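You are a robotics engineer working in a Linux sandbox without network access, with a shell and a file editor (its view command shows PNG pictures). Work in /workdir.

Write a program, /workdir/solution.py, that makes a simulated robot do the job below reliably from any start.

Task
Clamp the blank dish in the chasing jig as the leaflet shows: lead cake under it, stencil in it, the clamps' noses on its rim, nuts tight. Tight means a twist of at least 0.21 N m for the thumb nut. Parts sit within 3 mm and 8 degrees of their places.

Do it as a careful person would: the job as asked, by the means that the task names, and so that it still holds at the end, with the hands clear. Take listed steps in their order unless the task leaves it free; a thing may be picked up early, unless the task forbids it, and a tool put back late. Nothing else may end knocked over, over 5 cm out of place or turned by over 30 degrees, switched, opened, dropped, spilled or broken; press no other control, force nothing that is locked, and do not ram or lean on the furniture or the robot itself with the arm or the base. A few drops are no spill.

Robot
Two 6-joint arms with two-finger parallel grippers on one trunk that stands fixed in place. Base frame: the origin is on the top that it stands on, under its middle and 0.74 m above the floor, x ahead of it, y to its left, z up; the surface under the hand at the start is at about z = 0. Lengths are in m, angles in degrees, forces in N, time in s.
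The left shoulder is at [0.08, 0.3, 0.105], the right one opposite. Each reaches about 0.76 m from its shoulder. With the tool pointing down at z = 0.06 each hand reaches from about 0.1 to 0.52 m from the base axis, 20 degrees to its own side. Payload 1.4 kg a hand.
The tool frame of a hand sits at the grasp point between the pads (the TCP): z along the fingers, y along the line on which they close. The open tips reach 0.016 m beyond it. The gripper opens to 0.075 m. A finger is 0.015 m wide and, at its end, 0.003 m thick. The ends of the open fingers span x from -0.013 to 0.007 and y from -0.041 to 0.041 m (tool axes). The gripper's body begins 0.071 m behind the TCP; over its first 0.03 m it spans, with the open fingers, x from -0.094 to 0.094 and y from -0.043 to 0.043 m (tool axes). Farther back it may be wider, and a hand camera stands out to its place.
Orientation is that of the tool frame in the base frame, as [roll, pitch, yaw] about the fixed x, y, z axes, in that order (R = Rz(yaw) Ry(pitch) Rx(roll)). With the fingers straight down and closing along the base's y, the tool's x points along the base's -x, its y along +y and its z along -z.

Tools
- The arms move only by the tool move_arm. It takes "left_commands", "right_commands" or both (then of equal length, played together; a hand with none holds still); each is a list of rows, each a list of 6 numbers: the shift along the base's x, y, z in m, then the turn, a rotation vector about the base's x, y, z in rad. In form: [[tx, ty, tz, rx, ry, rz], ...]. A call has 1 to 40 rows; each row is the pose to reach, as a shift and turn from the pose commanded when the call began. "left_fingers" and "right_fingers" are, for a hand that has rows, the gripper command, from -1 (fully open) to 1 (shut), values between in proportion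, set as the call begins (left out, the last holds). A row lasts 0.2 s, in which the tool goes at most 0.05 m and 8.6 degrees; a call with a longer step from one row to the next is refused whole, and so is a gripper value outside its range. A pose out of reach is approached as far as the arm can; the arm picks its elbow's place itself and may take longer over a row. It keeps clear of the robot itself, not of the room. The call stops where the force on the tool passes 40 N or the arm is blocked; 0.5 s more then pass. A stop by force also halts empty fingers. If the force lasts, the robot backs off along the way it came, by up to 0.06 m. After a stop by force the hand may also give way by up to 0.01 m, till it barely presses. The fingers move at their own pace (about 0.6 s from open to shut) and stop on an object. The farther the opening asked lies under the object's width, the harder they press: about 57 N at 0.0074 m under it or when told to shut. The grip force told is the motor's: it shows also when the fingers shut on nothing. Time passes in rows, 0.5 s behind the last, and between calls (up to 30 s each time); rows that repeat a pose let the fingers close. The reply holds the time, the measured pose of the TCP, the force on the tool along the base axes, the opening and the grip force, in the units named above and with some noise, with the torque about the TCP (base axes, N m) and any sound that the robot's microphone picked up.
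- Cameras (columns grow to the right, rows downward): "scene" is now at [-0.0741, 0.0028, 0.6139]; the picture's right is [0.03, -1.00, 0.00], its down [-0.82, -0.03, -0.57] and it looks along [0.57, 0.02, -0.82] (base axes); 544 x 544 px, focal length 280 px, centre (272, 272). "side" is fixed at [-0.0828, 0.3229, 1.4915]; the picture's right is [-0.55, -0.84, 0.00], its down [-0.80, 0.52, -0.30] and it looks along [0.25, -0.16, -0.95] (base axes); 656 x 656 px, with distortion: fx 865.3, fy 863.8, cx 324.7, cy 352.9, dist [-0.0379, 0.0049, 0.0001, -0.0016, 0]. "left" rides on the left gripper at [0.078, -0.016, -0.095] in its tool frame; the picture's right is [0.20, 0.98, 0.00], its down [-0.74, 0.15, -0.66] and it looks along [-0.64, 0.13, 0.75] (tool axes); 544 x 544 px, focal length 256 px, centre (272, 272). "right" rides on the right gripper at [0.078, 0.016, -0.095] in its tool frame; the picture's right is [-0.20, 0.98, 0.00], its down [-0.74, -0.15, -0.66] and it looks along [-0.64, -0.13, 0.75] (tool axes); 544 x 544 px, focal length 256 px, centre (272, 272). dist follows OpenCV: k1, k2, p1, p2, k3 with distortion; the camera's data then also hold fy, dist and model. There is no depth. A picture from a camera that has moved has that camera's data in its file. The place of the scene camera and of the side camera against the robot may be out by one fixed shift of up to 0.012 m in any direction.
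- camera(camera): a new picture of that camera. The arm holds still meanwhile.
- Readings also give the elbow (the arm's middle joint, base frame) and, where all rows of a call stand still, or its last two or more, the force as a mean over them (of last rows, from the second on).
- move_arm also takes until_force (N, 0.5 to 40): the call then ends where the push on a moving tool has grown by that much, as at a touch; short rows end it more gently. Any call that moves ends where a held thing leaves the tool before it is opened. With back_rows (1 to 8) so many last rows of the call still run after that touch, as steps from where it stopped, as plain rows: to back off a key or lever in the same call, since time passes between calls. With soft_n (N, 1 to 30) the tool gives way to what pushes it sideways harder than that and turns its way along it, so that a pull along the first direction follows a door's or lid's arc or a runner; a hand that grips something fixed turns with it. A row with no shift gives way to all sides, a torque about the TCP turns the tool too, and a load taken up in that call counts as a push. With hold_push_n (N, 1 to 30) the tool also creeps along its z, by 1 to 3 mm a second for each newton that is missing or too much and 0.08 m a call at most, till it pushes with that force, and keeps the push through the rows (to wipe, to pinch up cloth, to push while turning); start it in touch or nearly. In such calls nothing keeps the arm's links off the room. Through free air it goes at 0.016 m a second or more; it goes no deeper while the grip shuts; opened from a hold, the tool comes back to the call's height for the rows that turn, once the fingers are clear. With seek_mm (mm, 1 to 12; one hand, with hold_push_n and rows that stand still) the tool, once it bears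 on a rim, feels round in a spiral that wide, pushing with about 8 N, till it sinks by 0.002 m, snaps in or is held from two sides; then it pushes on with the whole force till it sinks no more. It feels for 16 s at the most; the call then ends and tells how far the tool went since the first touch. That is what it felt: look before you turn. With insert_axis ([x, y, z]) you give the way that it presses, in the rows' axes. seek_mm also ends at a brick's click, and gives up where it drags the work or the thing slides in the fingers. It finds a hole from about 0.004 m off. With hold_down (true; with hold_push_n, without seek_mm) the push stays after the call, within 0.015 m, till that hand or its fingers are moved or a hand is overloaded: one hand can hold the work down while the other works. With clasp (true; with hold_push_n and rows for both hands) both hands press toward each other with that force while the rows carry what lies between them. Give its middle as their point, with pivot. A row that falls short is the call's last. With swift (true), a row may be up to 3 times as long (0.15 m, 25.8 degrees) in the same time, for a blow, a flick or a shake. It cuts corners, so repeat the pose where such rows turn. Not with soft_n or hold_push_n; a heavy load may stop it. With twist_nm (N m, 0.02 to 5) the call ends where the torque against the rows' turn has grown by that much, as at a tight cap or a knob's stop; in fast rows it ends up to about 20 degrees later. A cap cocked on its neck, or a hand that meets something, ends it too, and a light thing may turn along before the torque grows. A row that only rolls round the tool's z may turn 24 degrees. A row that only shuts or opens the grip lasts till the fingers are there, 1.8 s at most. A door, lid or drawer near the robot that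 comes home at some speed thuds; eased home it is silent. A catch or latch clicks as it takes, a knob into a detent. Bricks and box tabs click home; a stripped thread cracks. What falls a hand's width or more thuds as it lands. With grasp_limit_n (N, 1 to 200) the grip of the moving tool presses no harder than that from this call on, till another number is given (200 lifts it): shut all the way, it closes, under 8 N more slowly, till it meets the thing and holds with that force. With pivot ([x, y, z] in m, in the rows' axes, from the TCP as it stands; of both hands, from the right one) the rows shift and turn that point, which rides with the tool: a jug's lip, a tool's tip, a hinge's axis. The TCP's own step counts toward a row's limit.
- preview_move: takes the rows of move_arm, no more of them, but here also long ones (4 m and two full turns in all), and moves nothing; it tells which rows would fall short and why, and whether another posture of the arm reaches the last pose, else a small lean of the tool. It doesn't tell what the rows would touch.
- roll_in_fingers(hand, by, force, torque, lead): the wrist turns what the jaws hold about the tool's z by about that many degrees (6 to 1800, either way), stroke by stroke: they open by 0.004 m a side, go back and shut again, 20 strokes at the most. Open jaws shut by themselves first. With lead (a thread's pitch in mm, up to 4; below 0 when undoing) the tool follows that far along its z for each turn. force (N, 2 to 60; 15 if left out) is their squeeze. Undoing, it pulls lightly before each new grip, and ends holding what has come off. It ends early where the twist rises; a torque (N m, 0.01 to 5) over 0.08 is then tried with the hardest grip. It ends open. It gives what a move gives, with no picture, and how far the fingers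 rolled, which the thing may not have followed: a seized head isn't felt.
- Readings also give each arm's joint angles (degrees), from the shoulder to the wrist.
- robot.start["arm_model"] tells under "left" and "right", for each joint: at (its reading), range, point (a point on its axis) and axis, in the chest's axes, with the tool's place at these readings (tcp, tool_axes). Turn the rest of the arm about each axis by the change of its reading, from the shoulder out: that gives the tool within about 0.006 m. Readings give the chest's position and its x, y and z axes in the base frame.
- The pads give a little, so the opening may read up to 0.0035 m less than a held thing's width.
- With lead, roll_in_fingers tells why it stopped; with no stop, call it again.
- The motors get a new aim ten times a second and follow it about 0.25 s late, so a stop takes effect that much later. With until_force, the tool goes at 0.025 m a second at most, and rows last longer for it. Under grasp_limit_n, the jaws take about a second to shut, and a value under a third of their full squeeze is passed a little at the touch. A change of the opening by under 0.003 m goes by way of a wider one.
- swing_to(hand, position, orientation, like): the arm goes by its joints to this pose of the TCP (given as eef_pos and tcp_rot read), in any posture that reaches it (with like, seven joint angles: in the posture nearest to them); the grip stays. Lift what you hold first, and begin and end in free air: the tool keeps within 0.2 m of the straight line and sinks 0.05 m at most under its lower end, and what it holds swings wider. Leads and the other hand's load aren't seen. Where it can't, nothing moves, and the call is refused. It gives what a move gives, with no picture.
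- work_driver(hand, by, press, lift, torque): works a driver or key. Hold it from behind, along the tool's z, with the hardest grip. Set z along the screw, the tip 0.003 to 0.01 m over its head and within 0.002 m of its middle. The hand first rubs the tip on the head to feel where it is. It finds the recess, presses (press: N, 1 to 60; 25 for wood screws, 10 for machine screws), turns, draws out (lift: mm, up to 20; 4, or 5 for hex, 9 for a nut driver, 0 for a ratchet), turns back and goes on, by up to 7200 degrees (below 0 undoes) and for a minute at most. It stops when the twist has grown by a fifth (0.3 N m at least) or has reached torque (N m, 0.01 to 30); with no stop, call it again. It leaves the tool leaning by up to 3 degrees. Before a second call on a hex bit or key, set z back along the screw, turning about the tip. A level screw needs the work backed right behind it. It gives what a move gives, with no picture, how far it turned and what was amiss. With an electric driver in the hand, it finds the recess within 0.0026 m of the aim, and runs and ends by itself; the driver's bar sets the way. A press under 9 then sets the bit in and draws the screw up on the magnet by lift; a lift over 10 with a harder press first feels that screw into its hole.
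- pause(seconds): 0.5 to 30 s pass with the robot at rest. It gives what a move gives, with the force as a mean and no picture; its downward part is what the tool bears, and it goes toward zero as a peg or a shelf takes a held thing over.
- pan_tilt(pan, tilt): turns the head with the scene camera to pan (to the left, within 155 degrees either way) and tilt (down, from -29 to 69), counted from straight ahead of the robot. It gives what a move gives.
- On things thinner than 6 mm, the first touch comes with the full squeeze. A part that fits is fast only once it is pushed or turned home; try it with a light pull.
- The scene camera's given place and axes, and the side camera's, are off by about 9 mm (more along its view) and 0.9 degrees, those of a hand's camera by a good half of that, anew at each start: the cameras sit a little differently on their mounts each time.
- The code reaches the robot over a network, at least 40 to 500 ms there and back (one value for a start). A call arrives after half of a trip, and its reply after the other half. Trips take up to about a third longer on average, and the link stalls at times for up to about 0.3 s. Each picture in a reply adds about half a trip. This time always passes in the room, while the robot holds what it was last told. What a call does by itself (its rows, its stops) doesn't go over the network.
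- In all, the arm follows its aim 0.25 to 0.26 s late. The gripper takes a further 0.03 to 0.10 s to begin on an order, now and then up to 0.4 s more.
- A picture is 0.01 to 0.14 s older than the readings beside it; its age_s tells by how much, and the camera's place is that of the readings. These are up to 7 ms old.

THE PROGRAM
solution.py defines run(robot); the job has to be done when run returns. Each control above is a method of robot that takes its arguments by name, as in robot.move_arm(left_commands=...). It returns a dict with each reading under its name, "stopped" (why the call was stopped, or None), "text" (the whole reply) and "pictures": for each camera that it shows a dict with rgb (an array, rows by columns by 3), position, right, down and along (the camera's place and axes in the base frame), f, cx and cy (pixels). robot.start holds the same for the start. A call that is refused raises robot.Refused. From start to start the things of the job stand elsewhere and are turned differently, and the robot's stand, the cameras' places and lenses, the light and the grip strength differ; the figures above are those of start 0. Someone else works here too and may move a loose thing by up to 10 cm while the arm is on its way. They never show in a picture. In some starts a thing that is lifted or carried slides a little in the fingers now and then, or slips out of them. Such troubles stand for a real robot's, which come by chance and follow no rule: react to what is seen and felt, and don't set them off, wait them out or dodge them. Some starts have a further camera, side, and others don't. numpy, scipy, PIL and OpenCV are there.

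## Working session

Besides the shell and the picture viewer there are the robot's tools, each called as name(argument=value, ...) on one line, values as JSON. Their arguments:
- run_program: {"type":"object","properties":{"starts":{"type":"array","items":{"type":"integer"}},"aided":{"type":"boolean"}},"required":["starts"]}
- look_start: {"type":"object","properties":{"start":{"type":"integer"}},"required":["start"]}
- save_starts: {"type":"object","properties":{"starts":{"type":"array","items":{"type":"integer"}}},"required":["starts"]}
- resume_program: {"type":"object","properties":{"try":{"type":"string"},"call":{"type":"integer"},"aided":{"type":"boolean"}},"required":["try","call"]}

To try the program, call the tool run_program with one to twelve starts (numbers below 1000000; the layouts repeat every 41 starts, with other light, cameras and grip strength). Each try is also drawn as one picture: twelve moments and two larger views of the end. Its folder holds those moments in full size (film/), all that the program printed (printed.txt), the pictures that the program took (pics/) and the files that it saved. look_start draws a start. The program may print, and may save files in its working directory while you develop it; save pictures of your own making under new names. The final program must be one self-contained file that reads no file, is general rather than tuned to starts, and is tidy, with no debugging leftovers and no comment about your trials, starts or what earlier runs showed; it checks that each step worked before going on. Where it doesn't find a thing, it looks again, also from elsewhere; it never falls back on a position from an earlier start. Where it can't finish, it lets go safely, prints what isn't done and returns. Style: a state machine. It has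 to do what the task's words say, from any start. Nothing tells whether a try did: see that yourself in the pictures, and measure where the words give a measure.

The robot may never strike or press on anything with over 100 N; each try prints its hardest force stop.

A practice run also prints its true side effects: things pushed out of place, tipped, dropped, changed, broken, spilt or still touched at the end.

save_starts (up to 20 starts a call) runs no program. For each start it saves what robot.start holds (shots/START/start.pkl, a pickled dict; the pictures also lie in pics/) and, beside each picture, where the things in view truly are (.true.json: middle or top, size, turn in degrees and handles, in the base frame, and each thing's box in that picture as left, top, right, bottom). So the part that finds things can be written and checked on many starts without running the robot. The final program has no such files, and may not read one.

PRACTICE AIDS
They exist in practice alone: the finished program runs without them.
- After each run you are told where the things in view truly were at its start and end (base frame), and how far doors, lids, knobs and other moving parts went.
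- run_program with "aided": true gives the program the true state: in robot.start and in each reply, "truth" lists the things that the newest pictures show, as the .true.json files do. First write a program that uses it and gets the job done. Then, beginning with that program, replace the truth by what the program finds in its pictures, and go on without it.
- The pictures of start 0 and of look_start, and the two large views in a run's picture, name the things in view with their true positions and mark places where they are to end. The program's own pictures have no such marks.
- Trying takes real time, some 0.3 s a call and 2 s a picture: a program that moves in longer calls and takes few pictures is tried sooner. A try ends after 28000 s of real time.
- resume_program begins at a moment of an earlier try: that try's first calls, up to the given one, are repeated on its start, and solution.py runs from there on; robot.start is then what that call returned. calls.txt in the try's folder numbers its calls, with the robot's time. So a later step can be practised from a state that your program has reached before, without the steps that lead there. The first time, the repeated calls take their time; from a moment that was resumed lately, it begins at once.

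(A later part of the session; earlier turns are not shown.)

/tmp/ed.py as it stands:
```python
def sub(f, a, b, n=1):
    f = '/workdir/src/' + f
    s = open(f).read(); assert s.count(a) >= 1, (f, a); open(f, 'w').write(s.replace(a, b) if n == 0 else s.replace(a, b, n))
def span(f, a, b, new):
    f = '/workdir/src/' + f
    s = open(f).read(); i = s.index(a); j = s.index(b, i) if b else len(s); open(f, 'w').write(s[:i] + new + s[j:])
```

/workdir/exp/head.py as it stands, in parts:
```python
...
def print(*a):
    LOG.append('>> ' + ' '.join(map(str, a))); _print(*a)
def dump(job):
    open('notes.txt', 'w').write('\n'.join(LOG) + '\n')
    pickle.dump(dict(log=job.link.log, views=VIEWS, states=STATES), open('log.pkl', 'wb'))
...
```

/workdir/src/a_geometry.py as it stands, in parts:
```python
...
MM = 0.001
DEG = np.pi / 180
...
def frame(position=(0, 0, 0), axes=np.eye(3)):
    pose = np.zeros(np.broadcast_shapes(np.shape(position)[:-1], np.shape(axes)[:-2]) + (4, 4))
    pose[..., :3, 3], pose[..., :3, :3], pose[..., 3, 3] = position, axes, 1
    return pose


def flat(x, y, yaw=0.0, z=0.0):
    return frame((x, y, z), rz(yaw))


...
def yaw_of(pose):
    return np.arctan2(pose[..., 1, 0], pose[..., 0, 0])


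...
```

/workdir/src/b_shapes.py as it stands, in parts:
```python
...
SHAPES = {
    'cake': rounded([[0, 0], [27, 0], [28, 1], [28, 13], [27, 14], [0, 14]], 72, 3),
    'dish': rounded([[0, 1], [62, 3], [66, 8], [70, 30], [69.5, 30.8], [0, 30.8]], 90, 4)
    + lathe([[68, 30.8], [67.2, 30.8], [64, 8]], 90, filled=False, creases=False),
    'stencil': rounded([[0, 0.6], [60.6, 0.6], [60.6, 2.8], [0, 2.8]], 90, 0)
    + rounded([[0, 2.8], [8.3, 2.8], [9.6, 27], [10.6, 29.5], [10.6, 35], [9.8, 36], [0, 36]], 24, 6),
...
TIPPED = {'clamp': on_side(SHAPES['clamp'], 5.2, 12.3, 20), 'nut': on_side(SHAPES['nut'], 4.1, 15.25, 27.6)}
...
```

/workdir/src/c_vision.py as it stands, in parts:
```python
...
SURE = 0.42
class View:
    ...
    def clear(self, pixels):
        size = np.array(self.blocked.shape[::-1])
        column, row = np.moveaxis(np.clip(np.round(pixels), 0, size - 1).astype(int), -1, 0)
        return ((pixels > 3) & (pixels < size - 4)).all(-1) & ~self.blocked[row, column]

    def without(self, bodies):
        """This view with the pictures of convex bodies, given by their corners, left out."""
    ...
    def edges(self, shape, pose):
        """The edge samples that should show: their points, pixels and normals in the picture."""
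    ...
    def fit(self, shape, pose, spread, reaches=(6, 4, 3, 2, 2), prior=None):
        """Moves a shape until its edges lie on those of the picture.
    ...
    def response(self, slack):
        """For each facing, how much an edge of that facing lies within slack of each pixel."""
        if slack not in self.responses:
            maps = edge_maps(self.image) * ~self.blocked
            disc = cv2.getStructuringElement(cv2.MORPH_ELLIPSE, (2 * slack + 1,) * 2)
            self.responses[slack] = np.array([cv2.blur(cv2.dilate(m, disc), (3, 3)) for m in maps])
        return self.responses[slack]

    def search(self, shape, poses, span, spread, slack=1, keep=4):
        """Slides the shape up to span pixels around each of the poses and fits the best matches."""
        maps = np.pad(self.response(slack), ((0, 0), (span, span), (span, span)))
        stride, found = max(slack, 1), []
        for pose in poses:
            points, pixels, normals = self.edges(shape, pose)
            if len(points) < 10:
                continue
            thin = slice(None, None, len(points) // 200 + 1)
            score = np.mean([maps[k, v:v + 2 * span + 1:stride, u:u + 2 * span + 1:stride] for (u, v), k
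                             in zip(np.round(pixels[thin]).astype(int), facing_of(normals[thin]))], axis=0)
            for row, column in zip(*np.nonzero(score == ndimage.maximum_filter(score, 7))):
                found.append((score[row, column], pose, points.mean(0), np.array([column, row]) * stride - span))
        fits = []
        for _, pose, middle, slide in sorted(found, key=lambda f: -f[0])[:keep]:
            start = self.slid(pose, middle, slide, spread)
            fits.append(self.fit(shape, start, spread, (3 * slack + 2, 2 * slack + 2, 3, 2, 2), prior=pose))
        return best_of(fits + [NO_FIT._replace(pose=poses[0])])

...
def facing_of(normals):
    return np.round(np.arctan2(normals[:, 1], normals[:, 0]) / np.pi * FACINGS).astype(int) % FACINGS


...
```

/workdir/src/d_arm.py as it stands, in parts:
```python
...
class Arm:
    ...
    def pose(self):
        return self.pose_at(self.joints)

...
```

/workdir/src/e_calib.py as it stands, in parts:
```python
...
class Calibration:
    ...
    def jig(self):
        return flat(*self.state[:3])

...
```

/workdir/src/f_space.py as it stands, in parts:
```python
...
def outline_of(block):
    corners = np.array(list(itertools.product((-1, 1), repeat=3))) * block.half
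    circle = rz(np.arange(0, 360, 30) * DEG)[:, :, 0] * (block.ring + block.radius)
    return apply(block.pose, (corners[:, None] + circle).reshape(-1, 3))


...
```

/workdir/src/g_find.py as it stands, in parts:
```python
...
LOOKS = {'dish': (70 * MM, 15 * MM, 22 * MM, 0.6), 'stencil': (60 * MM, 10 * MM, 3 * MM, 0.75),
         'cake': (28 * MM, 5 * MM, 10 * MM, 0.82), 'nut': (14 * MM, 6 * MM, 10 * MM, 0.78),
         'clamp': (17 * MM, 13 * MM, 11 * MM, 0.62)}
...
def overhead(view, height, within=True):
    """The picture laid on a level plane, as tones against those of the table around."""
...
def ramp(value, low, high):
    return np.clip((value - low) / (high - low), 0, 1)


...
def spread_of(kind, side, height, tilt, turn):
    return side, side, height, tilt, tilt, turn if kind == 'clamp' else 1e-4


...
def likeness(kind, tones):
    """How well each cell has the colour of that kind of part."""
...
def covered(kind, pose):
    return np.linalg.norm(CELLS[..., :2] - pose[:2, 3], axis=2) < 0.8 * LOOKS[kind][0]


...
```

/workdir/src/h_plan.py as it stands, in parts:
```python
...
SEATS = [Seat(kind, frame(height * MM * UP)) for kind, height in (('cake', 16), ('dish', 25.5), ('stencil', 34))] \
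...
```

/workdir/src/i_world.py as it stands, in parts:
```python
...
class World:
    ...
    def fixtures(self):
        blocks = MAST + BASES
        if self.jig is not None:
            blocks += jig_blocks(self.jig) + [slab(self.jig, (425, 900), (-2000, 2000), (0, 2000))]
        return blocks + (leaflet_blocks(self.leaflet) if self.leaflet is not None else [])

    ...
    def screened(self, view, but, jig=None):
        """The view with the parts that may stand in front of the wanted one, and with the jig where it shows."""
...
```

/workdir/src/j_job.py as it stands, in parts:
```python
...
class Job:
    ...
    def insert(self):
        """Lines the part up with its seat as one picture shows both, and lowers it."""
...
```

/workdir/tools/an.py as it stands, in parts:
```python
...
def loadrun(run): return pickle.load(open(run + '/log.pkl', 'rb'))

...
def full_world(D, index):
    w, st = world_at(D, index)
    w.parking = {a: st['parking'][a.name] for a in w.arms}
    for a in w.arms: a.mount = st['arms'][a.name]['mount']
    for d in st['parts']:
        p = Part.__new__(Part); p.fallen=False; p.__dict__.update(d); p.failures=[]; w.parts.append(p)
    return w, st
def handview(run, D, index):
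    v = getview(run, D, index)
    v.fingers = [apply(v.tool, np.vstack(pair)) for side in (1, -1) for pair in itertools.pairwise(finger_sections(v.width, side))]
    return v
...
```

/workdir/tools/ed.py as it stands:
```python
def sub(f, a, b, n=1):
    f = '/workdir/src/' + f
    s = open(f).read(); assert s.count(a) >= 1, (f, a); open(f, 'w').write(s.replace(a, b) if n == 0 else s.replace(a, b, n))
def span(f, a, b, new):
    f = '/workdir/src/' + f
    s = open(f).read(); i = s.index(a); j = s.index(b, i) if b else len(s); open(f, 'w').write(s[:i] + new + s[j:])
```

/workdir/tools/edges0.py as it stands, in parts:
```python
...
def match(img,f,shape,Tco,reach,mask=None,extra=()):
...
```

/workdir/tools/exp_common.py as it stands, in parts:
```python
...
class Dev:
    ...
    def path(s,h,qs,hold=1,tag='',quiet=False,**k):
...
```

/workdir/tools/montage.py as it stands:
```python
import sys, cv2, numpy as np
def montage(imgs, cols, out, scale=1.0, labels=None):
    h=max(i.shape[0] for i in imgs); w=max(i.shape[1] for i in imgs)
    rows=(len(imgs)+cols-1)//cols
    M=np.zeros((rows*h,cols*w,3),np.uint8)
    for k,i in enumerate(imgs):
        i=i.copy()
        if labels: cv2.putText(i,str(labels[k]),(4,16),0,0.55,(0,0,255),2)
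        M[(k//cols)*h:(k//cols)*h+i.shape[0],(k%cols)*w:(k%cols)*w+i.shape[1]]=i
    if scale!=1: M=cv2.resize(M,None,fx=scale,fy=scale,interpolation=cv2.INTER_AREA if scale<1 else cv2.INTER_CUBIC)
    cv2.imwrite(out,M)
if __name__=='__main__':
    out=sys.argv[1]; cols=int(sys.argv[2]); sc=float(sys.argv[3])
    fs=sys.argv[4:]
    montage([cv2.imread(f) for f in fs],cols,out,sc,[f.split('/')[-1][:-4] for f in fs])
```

```bash
cd /workdir && cat > tools/gh2.py <<'P'
import sys; sys.path.insert(0,'tools')
from an import *
R=pickle.load(open('v/gh_a.pkl','rb'))+pickle.load(open('v/gh_b.pkl','rb'))
def feats(s):
    close=np.abs(s['d'])<max(0.8,0.45*s['scale']); c=s['c']
    return dict(q16=(np.clip(c/16,0,1)*close).mean(), q40=(np.clip(c/40,0,1)*close).mean(), r=(ramp(c,8,24)*close).mean(), st2=(s['steps'][2]>20).mean(), st3=(s['steps'][3]>20).mean(), st4=(s['steps'][4]>20).mean(),st3b=(s['steps'][3]>28).mean(), med3=np.median(s['steps'][3]))
def table(name,pos,neg):
    print(name,len(pos),len(neg))
    if not pos or not neg: return
    for k in pos[0]:
        p=np.sort([x[k] for x in pos]); n=np.sort([x[k] for x in neg])[::-1]
        print('  %-5s pos low'%k,p[:5],'p5 %.2f'%np.percentile(p,5),'| neg high',n[:5],'p90 %.2f'%np.percentile(n,90))
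if __name__=='__main__':
  for kind in('clamp','nut','cake'):
    rs=[r for r in R if r['kind']==kind]
    ok=lambda r,f: np.linalg.norm(f[0][:2,3]-r['t']['centre'][:2])<0.012
    pos=[r for r in rs if r['t'] and r['t']['tilt'] in(0,180) and r['s'] and ok(r,r['fit']) and r['fit'][3]>0.4]
    neg=[r for r in rs if not r['t'] and r['s'] and r['fit'][3]>0.4]
    table(kind,[feats(r['s']) for r in pos],[feats(r['s']) for r in neg]); print('  ghosts over SURE',sum(r['fit'][1]>SURE for r in neg))
    print('  missed',[(r['run'][5:],r['index'],round(r['fit'][1],2)) for r in rs if r['t'] and r['t']['tilt'] in(0,180) and not(ok(r,r['fit']) and r['fit'][1]>SURE and r['fit'][3]>.4)])
    pos=[r for r in rs if r['t'] and r['t']['tilt']==90 and r.get('ts') and ok(r,r['tp'])]
    neg=[r for r in rs if not r['t'] and r.get('ts') and r['tp'][3]>0.4]
    table(kind+' tipped',[feats(r['ts']) for r in pos],[feats(r['ts']) for r in neg])
P
python3 tools/gh2.py
```

```text
clamp 278 135
  q16   pos low [0.44 0.46 0.46 0.49 0.5 ] p5 0.56 | neg high [0.76 0.56 0.54 0.47 0.46] p90 0.40
  q40   pos low [0.22 0.24 0.25 0.27 0.28] p5 0.34 | neg high [0.57 0.43 0.35 0.32 0.31] p90 0.24
  r     pos low [0.23 0.26 0.26 0.27 0.28] p5 0.39 | neg high [0.66 0.43 0.35 0.33 0.3 ] p90 0.26
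  st2   pos low [0.44 0.5  0.51 0.54 0.54] p5 0.62 | neg high [0.9  0.73 0.71 0.61 0.58] p90 0.43
  st3   pos low [0.4  0.46 0.47 0.47 0.49] p5 0.57 | neg high [0.9  0.83 0.75 0.73 0.67] p90 0.45
  st4   pos low [0.36 0.45 0.48 0.48 0.5 ] p5 0.57 | neg high [0.9  0.85 0.82 0.74 0.73] p90 0.52
  st3b  pos low [0.21 0.26 0.29 0.32 0.34] p5 0.43 | neg high [0.87 0.74 0.65 0.65 0.53] p90 0.39
  med3  pos low [14.84 16.15 18.58 18.81 19.2 ] p5 23.46 | neg high [63.66 51.53 35.62 33.91 32.06] p90 17.44
  ghosts over SURE 10
  missed []
clamp tipped 9 4
  q16   pos low [0.6  0.63 0.65 0.67 0.68] p5 0.61 | neg high [0.69 0.53 0.51 0.51] p90 0.65
  q40   pos low [0.38 0.39 0.4  0.47 0.54] p5 0.39 | neg high [0.3  0.25 0.25 0.21] p90 0.29
  r     pos low [0.46 0.5  0.5  0.56 0.59] p5 0.47 | neg high [0.39 0.37 0.34 0.1 ] p90 0.39
  st2   pos low [0.69 0.79 0.8  0.8  0.86] p5 0.73 | neg high [0.92 0.67 0.66 0.62] p90 0.84
  st3   pos low [0.69 0.78 0.81 0.85 0.86] p5 0.73 | neg high [0.92 0.62 0.52 0.28] p90 0.83
  st4   pos low [0.7  0.73 0.74 0.82 0.89] p5 0.71 | neg high [0.9  0.45 0.39 0.16] p90 0.76
  st3b  pos low [0.66 0.67 0.7  0.71 0.71] p5 0.67 | neg high [0.85 0.56 0.44 0.09] p90 0.77
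  med3  pos low [37.84 38.19 42.13 43.58 47.36] p5 37.98 | neg high [44.08 29.62 21.01 12.84] p90 39.74
nut 198 106
  q16   pos low [0.35 0.38 0.46 0.46 0.5 ] p5 0.69 | neg high [0.53 0.44 0.35 0.33 0.33] p90 0.28
  q40   pos low [0.22 0.35 0.37 0.38 0.39] p5 0.43 | neg high [0.39 0.35 0.25 0.22 0.22] p90 0.16
  r     pos low [0.19 0.38 0.38 0.44 0.46] p5 0.49 | neg high [0.43 0.35 0.26 0.22 0.22] p90 0.15
  st2   pos low [0.6  0.78 0.78 0.79 0.8 ] p5 0.92 | neg high [0.74 0.66 0.42 0.39 0.39] p90 0.31
  st3   pos low [0.74 0.78 0.8  0.8  0.83] p5 0.96 | neg high [0.82 0.79 0.55 0.51 0.45] p90 0.34
  st4   pos low [0.76 0.78 0.84 0.84 0.86] p5 0.95 | neg high [0.83 0.8  0.63 0.61 0.54] p90 0.40
  st3b  pos low [0.62 0.74 0.74 0.74 0.74] p5 0.90 | neg high [0.76 0.55 0.41 0.39 0.36] p90 0.27
  med3  pos low [41.34 44.46 45.68 46.4  47.24] p5 49.60 | neg high [56.46 32.38 23.29 22.35 17.46] p90 12.42
  ghosts over SURE 2
  missed [('025_start19', 367, 0.35), ('025_start19', 373, 0.37)]
nut tipped 12 2
  q16   pos low [0.79 0.96 0.96 0.97 0.98] p5 0.88 | neg high [0.82 0.68] p90 0.80
  q40   pos low [0.44 0.64 0.68 0.71 0.71] p5 0.55 | neg high [0.63 0.38] p90 0.60
  r     pos low [0.51 0.83 0.86 0.86 0.89] p5 0.69 | neg high [0.65 0.52] p90 0.63
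  st2   pos low [0.99 0.99 0.99 0.99 1.  ] p5 0.99 | neg high [0.8  0.73] p90 0.80
  st3   pos low [0.97 0.99 0.99 0.99 1.  ] p5 0.98 | neg high [0.8  0.77] p90 0.80
  st4   pos low [0.97 0.97 0.99 1.   1.  ] p5 0.97 | neg high [0.75 0.02] p90 0.68
  st3b  pos low [0.97 0.97 0.99 0.99 1.  ] p5 0.97 | neg high [0.72 0.  ] p90 0.65
  med3  pos low [42.83 70.89 71.1  75.79 83.04] p5 58.26 | neg high [129.86  23.94] p90 119.27
cake 61 28
  q16   pos low [0.55 0.61 0.62 0.62 0.7 ] p5 0.62 | neg high [0.4  0.29 0.26 0.23 0.22] p90 0.24
  q40   pos low [0.32 0.33 0.34 0.35 0.35] p5 0.35 | neg high [0.3  0.18 0.16 0.13 0.12] p90 0.14
  r     pos low [0.36 0.38 0.38 0.38 0.41] p5 0.38 | neg high [0.24 0.18 0.15 0.12 0.12] p90 0.13
  st2   pos low [0.55 0.56 0.6  0.63 0.64] p5 0.63 | neg high [0.34 0.27 0.24 0.22 0.21] p90 0.23
  st3   pos low [0.59 0.6  0.63 0.67 0.72] p5 0.67 | neg high [0.41 0.31 0.29 0.26 0.26] p90 0.27
  st4   pos low [0.65 0.67 0.68 0.71 0.82] p5 0.71 | neg high [0.43 0.37 0.34 0.31 0.31] p90 0.32
  st3b  pos low [0.35 0.38 0.42 0.45 0.46] p5 0.45 | neg high [0.34 0.24 0.23 0.22 0.2 ] p90 0.22
  med3  pos low [22.42 25.12 25.21 25.29 27.37] p5 25.29 | neg high [12.78 12.7  11.2  10.6  10.57] p90 10.78
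  ghosts over SURE 0
  missed []
cake tipped 0 0
```

```bash
cd /workdir && cat > tools/gh3.py <<'P'
import sys; sys.path.insert(0,'tools')
from gh2 import *
cache={}
def like(r,f):
    if r['run'] not in cache: cache.clear(); cache[r['run']]=loadrun(r['run'])
    D=cache[r['run']]; w,st=full_world(D,r['index']); view=handview(r['run'],D,r['index'])
    v=view.without([outline_of(b) for b in w.fixtures()]); t=overhead(v,LOOKS[r['kind']][2]); c=covered(r['kind'],f[0])
    t2=overhead(view.without([]),LOOKS[r['kind']][2])
    return round(float((likeness(r['kind'],t)*t.known)[c].sum()/max(t.known[c].sum(),1)),2), round(float((likeness(r['kind'],t2)*t2.known)[c].sum()/max(t2.known[c].sum(),1)),2)
for kind in('clamp','nut','cake'):
  for key,sk in(('fit','s'),('tp','ts')):
    P,N=[],[]
    for r in R:
        if r['kind']!=kind or not r.get(sk) or r[key][3]<0.4 or r[key][1]<0.42: continue
        if r['t'] is None: N.append((round(r[key][1],2),round(feats(r[sk])['st2'],2),like(r,r[key]),r['run'][5:],r['index']))
        elif (r['t']['tilt']==90)==(key=='tp') and r[key][1]<0.7 and np.linalg.norm(r[key][0][:2,3]-r['t']['centre'][:2])<0.012: P.append((like(r,r[key]),round(r[key][1],2),round(feats(r[sk])['st2'],2),r['run'][5:],r['index']))
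    print(kind,key,len(P)); print(' pos',*sorted(P)[:8],sep='\n   '); print(' neg',*N,sep='\n   ')
# nose direction
d=[]
for r in R:
    if r['both'] and r['t'] and r['t']['tilt'] in (0,180) and r['bs'][0] and r['bs'][1]:
        yaw=(r['t']['yaw']+180)*DEG; a,b=r['both']; fa,fb=map(feats,r['bs'])
        if np.cos(yaw_of(a[0])-yaw)<0: a,b,fa,fb=b,a,fb,fa
        d.append((round(a[1]-b[1],2),round(fa['q40']-fb['q40'],2),round(a[1],2),round(a[3],2),r['state'],r['run'][5:],r['index']))
d.sort(); print(len(d),*d[:14],sep='\n'); print(np.percentile([x[0] for x in d],[5,10,25,50]))
P
python3 tools/gh3.py
```

```text
clamp fit 124
 pos
   ((0.0, 0.21), 0.56, np.float64(0.44), '022_start13', 199)
   ((0.0, 0.39), 0.53, np.float64(0.74), '025_start2', 146)
   ((0.0, 0.47), 0.57, np.float64(0.71), '022_start13', 220)
   ((0.0, 0.63), 0.44, np.float64(0.67), '026_start2', 175)
   ((0.0, 0.67), 0.58, np.float64(0.85), '026_start2', 109)
   ((0.0, 0.67), 0.62, np.float64(0.81), '026_start2', 149)
   ((0.0, 0.68), 0.57, np.float64(0.94), '026_start22', 199)
   ((0.0, 0.7), 0.61, np.float64(0.9), '022_start24', 155)
 neg
   (0.46, np.float64(0.58), (0.06, 0.86), '026_start12', 212)
   (0.44, np.float64(0.23), (0.0, 0.06), '026_start12', 221)
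   (0.46, np.float64(0.43), (1.0, 1.0), '026_start12', 244)
   (0.54, np.float64(0.73), (0.0, 0.01), '026_start24', 158)
   (0.45, np.float64(0.48), (0.0, 0.8), '022_start25', 226)
   (0.47, np.float64(0.06), (0.0, 0.0), '025_start1', 203)
   (0.43, np.float64(0.45), (0.0, 0.13), '025_start29', 154)
   (0.75, np.float64(0.9), (0.0, 0.47), '025_start29', 174)
   (0.45, np.float64(0.4), (0.02, 0.01), '025_start3', 266)
   (0.54, np.float64(0.71), (0.06, 0.23), '025_start6', 206)
clamp tp 4
 pos
   ((0.5, 0.34), 0.61, np.float64(0.8), '024_start4', 134)
   ((0.54, 0.49), 0.64, np.float64(0.8), '024_start4', 52)
   ((0.76, 0.76), 0.66, np.float64(0.69), '024_start4', 66)
   ((0.88, 0.95), 0.68, np.float64(0.88), '026_start12', 210)
 neg
   (0.69, np.float64(0.67), (1.0, 0.98), '026_start12', 244)
   (0.5, np.float64(0.62), (0.0, 0.83), '026_start24', 156)
   (0.56, np.float64(0.92), (0.25, 0.78), '026_start24', 245)
   (0.53, np.float64(0.66), (0.0, 0.0), '025_start1', 156)
nut fit 12
 pos
   ((0.0, 0.85), 0.53, np.float64(0.93), '025_start2', 285)
   ((0.0, 0.99), 0.59, np.float64(1.0), '024_start9', 172)
   ((0.0, 1.0), 0.7, np.float64(0.79), '025_start27', 283)
   ((0.0, 1.0), 0.7, np.float64(1.0), '025_start29', 319)
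   ((0.77, 0.77), 0.68, np.float64(1.0), '025_start19', 371)
   ((0.82, 0.82), 0.66, np.float64(1.0), '025_start19', 365)
   ((0.82, 0.82), 0.66, np.float64(1.0), '025_start19', 377)
   ((0.86, 0.86), 0.46, np.float64(1.0), '025_start19', 379)
 neg
   (0.53, np.float64(0.74), (0.0, 0.0), '025_start30', 411)
   (0.45, np.float64(0.39), (0.0, 0.0), '025_start6', 254)
nut tp 0
 pos
 neg
   (0.82, np.float64(0.8), (0.0, 0.0), '022_start26', 318)
   (0.68, np.float64(0.73), (0.0, 0.0), '025_start15', 304)
cake fit 5
 pos
   ((0.0, 1.0), 0.55, np.float64(0.72), '025_start2', 38)
   ((0.0, 1.0), 0.59, np.float64(0.6), '026_start2', 38)
   ((0.0, 1.0), 0.61, np.float64(0.55), '026_start2', 40)
   ((0.0, 1.0), 0.61, np.float64(0.56), '025_start2', 40)
   ((0.95, 1.0), 0.69, np.float64(0.87), '022_start13', 41)
 neg
cake tp 0
 pos
 neg
278
(-0.01, np.float32(-0.0), 0.56, 1.0, 'grasp', '026_start2', 130)
(-0.01, np.float32(0.04), 0.59, 1.0, 'grasp', '022_start14', 208)
(0.0, np.float32(0.08), 0.57, 1.0, 'approach', '026_start22', 199)
(0.01, np.float32(0.03), 0.62, 1.0, 'approach', '025_start1', 262)
(0.02, np.float32(0.01), 0.5, 1.0, 'grasp', '025_start2', 122)
(0.02, np.float32(0.03), 0.62, 1.0, 'approach', '022_start25', 214)
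(0.03, np.float32(0.01), 0.44, 1.0, 'grasp', '026_start2', 175)
(0.03, np.float32(0.01), 0.53, 1.0, 'approach', '026_start22', 303)
(0.03, np.float32(0.03), 0.53, 1.0, 'grasp', '026_start2', 209)
(0.03, np.float32(0.04), 0.57, 0.74, 'approach', '026_start12', 244)
(0.03, np.float32(0.11), 0.56, 1.0, 'withdraw', '024_start4', 76)
(0.03, np.float32(0.23), 0.66, 1.0, 'approach', '022_start14', 214)
(0.04, np.float32(0.01), 0.54, 1.0, 'approach', '025_start2', 120)
(0.04, np.float32(0.04), 0.68, 1.0, 'approach', '025_start3', 247)
[0.04 0.08 0.13 0.18]
```

```bash
cd /workdir && cat > tools/gh4.py <<'P'
import sys; sys.path.insert(0,'tools')
from gh2 import *
cache={}
def getv(r):
    if r['run'] not in cache: cache.clear(); cache[r['run']]=loadrun(r['run'])
    return handview(r['run'],cache[r['run']],r['index'])
def maps(view):
    out={}
    for name,con,blur,power in(('a',8,0,8),('b',8,1.0,16),('c',4,1.0,16),('d',4,1.0,40),('e',3,1.5,24)):
        im=cv2.GaussianBlur(view.image,(0,0),blur) if blur else view.image
        dx,dy=(cv2.Sobel(im,cv2.CV_32F,*o)/8 for o in((1,0),(0,1)))
        xx,yy,xy=(dx*dx).sum(2),(dy*dy).sum(2),(dx*dy).sum(2)
        s=xx+yy; out[name]=(s/(s+con**2),0.5*np.arctan2(2*xy,xx-yy),power)
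    return out
def score(view,M,shape,pose):
    _,px,nr=view.edges(shape,pose); ang=np.arctan2(nr[:,1],nr[:,0]); o={}
    q=np.clip(np.round(px[:,None]+np.array([-1,0,1])[None,:,None]*nr[:,None]).astype(int),0,543)
    for k,(s,f,p) in M.items(): o[k]=float((s[q[...,1],q[...,0]]*np.cos(f[q[...,1],q[...,0]]-ang[:,None])**p).max(1).mean())
    return o
out=[]
for r in R:
    if r['kind']=='cake' or not r['s']: continue
    view=getv(r); M=maps(view); o=dict(r); o['sc']=score(view,M,SHAPES[r['kind']],r['fit'][0])
    if r.get('ts'): o['tsc']=score(view,M,TIPPED[r['kind']],r['tp'][0])
    if r['both'] and r['bs'][0] and r['bs'][1]: o['bsc']=[score(view,M,SHAPES['clamp'],f[0]) for f in r['both']]
    out.append(o)
pickle.dump(out,open('v/gh_c.pkl','wb'))
P
cat > tools/gh5.py <<'P'
import sys; sys.path.insert(0,'tools')
from gh2 import *
R=pickle.load(open('v/gh_c.pkl','rb'))
ok=lambda r,f: np.linalg.norm(f[0][:2,3]-r['t']['centre'][:2])<0.012
for kind in('clamp','nut'):
    rs=[r for r in R if r['kind']==kind]
    table(kind,[r['sc'] for r in rs if r['t'] and r['t']['tilt'] in(0,180) and ok(r,r['fit']) and r['fit'][3]>0.4 and r['fit'][1]>SURE],[r['sc'] for r in rs if not r['t'] and r['fit'][3]>0.4 and r['fit'][1]>SURE])
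    table(kind+' tipped',[r['tsc'] for r in rs if r['t'] and r['t']['tilt']==90 and r.get('ts') and ok(r,r['tp'])],[r['tsc'] for r in rs if not r['t'] and r.get('ts') and r['tp'][3]>0.4])
d=[]
for r in R:
    if r.get('bsc') and r['t'] and r['t']['tilt'] in (0,180):
        a,b=r['bsc']
        if np.cos(yaw_of(r['both'][0][0])-(r['t']['yaw']+180)*DEG)<0: a,b=b,a
        d.append({k:a[k]-b[k] for k in a})
np.set_printoptions(precision=3)
for k in d[0]: x=np.sort([e[k] for e in d]); print(k,x[:8],np.percentile(x,[5,25,50]))
P
python3 tools/gh4.py && python3 tools/gh5.py
```

```text
clamp 278 10
  a     pos low [0.44 0.47 0.51 0.53 0.54] p5 0.60 | neg high [0.75 0.49 0.47 0.46 0.41] p90 0.51
  b     pos low [0.31 0.33 0.37 0.4  0.41] p5 0.46 | neg high [0.59 0.43 0.37 0.37 0.34] p90 0.45
  c     pos low [0.46 0.46 0.52 0.55 0.55] p5 0.59 | neg high [0.68 0.59 0.52 0.46 0.46] p90 0.60
  d     pos low [0.38 0.38 0.43 0.45 0.47] p5 0.50 | neg high [0.61 0.55 0.46 0.41 0.4 ] p90 0.55
  e     pos low [0.38 0.4  0.45 0.46 0.48] p5 0.51 | neg high [0.6  0.59 0.48 0.45 0.44] p90 0.59
clamp tipped 9 4
  a     pos low [0.65 0.68 0.69 0.72 0.73] p5 0.66 | neg high [0.57 0.53 0.53 0.51] p90 0.56
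  b     pos low [0.48 0.57 0.59 0.63 0.64] p5 0.51 | neg high [0.48 0.44 0.44 0.39] p90 0.47
  c     pos low [0.62 0.72 0.72 0.73 0.74] p5 0.66 | neg high [0.71 0.58 0.58 0.56] p90 0.67
  d     pos low [0.51 0.65 0.65 0.66 0.66] p5 0.56 | neg high [0.65 0.54 0.52 0.48] p90 0.62
  e     pos low [0.54 0.66 0.69 0.69 0.69] p5 0.59 | neg high [0.72 0.56 0.54 0.41] p90 0.67
nut 196 2
  a     pos low [0.6  0.61 0.64 0.65 0.67] p5 0.71 | neg high [0.38 0.26] p90 0.37
  b     pos low [0.51 0.52 0.54 0.58 0.59] p5 0.62 | neg high [0.26 0.16] p90 0.25
  c     pos low [0.7  0.71 0.75 0.76 0.76] p5 0.78 | neg high [0.31 0.23] p90 0.30
  d     pos low [0.64 0.65 0.67 0.67 0.69] p5 0.72 | neg high [0.21 0.17] p90 0.20
  e     pos low [0.72 0.72 0.72 0.73 0.74] p5 0.79 | neg high [0.27 0.2 ] p90 0.27
nut tipped 12 2
  a     pos low [0.71 0.82 0.83 0.84 0.85] p5 0.77 | neg high [0.61 0.57] p90 0.61
  b     pos low [0.62 0.74 0.74 0.76 0.78] p5 0.68 | neg high [0.53 0.48] p90 0.53
  c     pos low [0.84 0.84 0.85 0.86 0.86] p5 0.84 | neg high [0.67 0.57] p90 0.66
  d     pos low [0.77 0.78 0.78 0.79 0.8 ] p5 0.77 | neg high [0.63 0.51] p90 0.62
  e     pos low [0.81 0.82 0.82 0.83 0.85] p5 0.82 | neg high [0.63 0.54] p90 0.62
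a [0.098 0.099 0.113 0.114 0.118 0.123 0.124 0.129] [0.145 0.196 0.222]
b [0.081 0.091 0.092 0.092 0.094 0.096 0.101 0.106] [0.124 0.164 0.197]
c [0.093 0.095 0.112 0.114 0.121 0.123 0.126 0.13 ] [0.143 0.192 0.217]
d [0.098 0.107 0.11  0.11  0.112 0.114 0.12  0.12 ] [0.135 0.183 0.215]
e [0.059 0.075 0.087 0.1   0.103 0.104 0.106 0.107] [0.12  0.174 0.209]
```

```bash
cd /workdir && python3 - <<'P'
import sys; sys.path.insert(0,'tools')
from ed import *
sub('c_vision.py', '''    def search(self, shape, poses''', '''    def agreement(self, shape, pose):
        """How well the picture's edges run along a shape's: grain has edges too, but not facing that way."""
        _, pixels, normals = self.edges(shape, pose)
        columns, rows = np.round(pixels).astype(int).T
        return self.response(1)[facing_of(normals), rows, columns].sum() / max(len(pixels), 10)

    def search(self, shape, poses''')
s=open('tools/gh4.py').read()
s=s.replace("    return o\n","    o['resp']=float(view.agreement(shape,pose))\n    return o\n").replace("(('a',8,0,8),('b',8,1.0,16),('c',4,1.0,16),('d',4,1.0,40),('e',3,1.5,24))","(('a',8,0,8),)")
open('tools/gh4.py','w').write(s)
P
cat >> tools/gh5.py <<'P'
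for kind in ('clamp','nut'):
  for tilt in (0,90):
    x=sorted((round((r['sc']['resp']-r['tsc']['resp'])*(1-2*(tilt>0)),2),round((r['fit'][1]-r['tp'][1])*(1-2*(tilt>0)),2)) for r in R if r['kind']==kind and r.get('tsc') and r['t'] and r['t']['tilt']%180==tilt)
    print(kind,tilt,len(x),x[:8])
P
python3 tools/gh4.py && python3 tools/gh5.py
```

```text
clamp 278 10
  a     pos low [0.44 0.47 0.51 0.53 0.54] p5 0.60 | neg high [0.75 0.49 0.47 0.46 0.41] p90 0.51
  resp  pos low [0.45 0.49 0.5  0.5  0.53] p5 0.58 | neg high [0.76 0.54 0.49 0.46 0.4 ] p90 0.56
clamp tipped 9 4
  a     pos low [0.65 0.68 0.69 0.72 0.73] p5 0.66 | neg high [0.57 0.53 0.53 0.51] p90 0.56
  resp  pos low [0.64 0.68 0.69 0.71 0.72] p5 0.66 | neg high [0.56 0.52 0.52 0.5 ] p90 0.55
nut 196 2
  a     pos low [0.6  0.61 0.64 0.65 0.67] p5 0.71 | neg high [0.38 0.26] p90 0.37
  resp  pos low [0.6  0.62 0.63 0.64 0.66] p5 0.70 | neg high [0.43 0.29] p90 0.41
nut tipped 12 2
  a     pos low [0.71 0.82 0.83 0.84 0.85] p5 0.77 | neg high [0.61 0.57] p90 0.61
  resp  pos low [0.69 0.8  0.8  0.81 0.82] p5 0.75 | neg high [0.6  0.57] p90 0.59
a [0.098 0.099 0.113 0.114 0.118 0.123 0.124 0.129] [0.145 0.196 0.222]
resp [0.096 0.099 0.111 0.115 0.117 0.12  0.131 0.131] [0.139 0.185 0.204]
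clamp 0 108 [(0.14, 0.28), (0.15, 0.06), (0.15, 0.17), (0.16, 0.19), (0.17, -0.0), (0.17, 0.11), (0.18, -0.04), (0.18, 0.08)]
clamp 90 9 [(0.23, 0.22), (0.25, 0.13), (0.26, 0.36), (0.27, 0.26), (0.28, 0.2), (0.31, 0.23), (0.32, 0.32), (0.33, 0.25)]
nut 0 3 [(0.18, 0.32), (0.19, 0.36), (0.36, 0.37)]
nut 90 12 [(0.13, 0.33), (0.15, 0.34), (0.16, 0.35), (0.16, 0.42), (0.17, 0.49), (0.19, 0.39), (0.22, 0.43), (0.23, 0.55)]
```

```bash
cd /workdir && cat >> tools/gh5.py <<'P'
for kind in ('clamp','nut'):
    rs=[r for r in R if r['kind']==kind and r['fit'][3]>0.4]
    table(kind+' mean',[dict(m=(r['sc']['resp']+r['fit'][1])/2) for r in rs if r['t'] and r['t']['tilt'] in(0,180) and ok(r,r['fit'])],[dict(m=(r['sc']['resp']+r['fit'][1])/2) for r in rs if not r['t']])
    print(sum((r['sc']['resp']+r['fit'][1])/2>0.42 for r in rs if not r['t']))
P
python3 tools/gh5.py | tail -6
cat > tools/gh6.py <<'P'
import sys,re; sys.path.insert(0,'tools')
from an import *
out={}
for run in sorted(glob.glob('runs/025_start*')+glob.glob('runs/022_start*')):
    D=loadrun(run); L=open(run+'/notes.txt').read().split('\n'); jig=None
    for l in L:
        m=re.match(r'(\d+) t\d+ (jig \d+|seated|locate) \[(.*?)\] \[(.*?)\] (\S+)',l)
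        if not m: continue
        i=int(m[1]); T=frame(np.array(m[3].split(),float)*MM,Rotation.from_euler('xyz',np.array(m[4].split(),float),degrees=True).as_matrix())
        if m[2][:3]=='jig': jig=T; continue
        st=[s for s in D['states'] if s['n']<i][-1]
        if st['step'] is None: continue
        kind=SEATS[st['step']].kind
        if m[2]=='seated' and kind=='clamp':
            w,_=full_world(D,i-1); w.parts=[p for p in w.parts if p.seat is not None]; J=w.jig@jig; view=w.screened(handview(run,D,i),None,J); p=J@SEATS[st['step']].pose@T
            a,b=view.agreement(SHAPES[kind],p),view.agreement(SHAPES[kind],p@flat(0,0,np.pi)); out.setdefault('flip',[]).append((round(float(a-b),2),round(float(a),2),run[5:],i))
        if m[2]=='locate' and kind in('cake','dish','stencil'):
            view=handview(run,D,i); f=view.fit(SHAPES[kind],T,spread_of(kind,5*MM,3*MM,0.7*DEG,0),(2,2)); out.setdefault(kind,[]).append((round(float(view.agreement(SHAPES[kind],f.pose)+f.quality)/2,2),round(f.quality,2)))
for k,v in out.items(): print(k,len(v),sorted(v)[:6])
P
python3 tools/gh6.py
```

```text
clamp mean 278 135
  m     pos low [0.482 0.483 0.483 0.498 0.52 ] p5 0.60 | neg high [0.756 0.541 0.5   0.478 0.424] p90 0.38
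6
nut mean 198 106
  m     pos low [0.37  0.647 0.651 0.658 0.669] p5 0.70 | neg high [0.477 0.367 0.321 0.296 0.295] p90 0.25
1
cake 52 [(0.58, 0.62), (0.6, 0.6), (0.63, 0.69), (0.64, 0.69), (0.65, 0.7), (0.67, 0.71)]
dish 54 [(0.65, 0.63), (0.67, 0.55), (0.67, 0.65), (0.67, 0.67), (0.71, 0.67), (0.72, 0.6)]
stencil 66 [(0.78, 0.88), (0.79, 0.8), (0.79, 0.88), (0.8, 0.81), (0.81, 0.84), (0.82, 0.89)]
flip 72 [(0.19, 0.74, '022_start22', 214), (0.19, 0.76, '025_start3', 208), (0.2, 0.81, '025_start1', 201), (0.21, 0.71, '022_start13', 195), (0.21, 0.84, '025_start15', 205), (0.22, 0.73, '025_start2', 165)]
```

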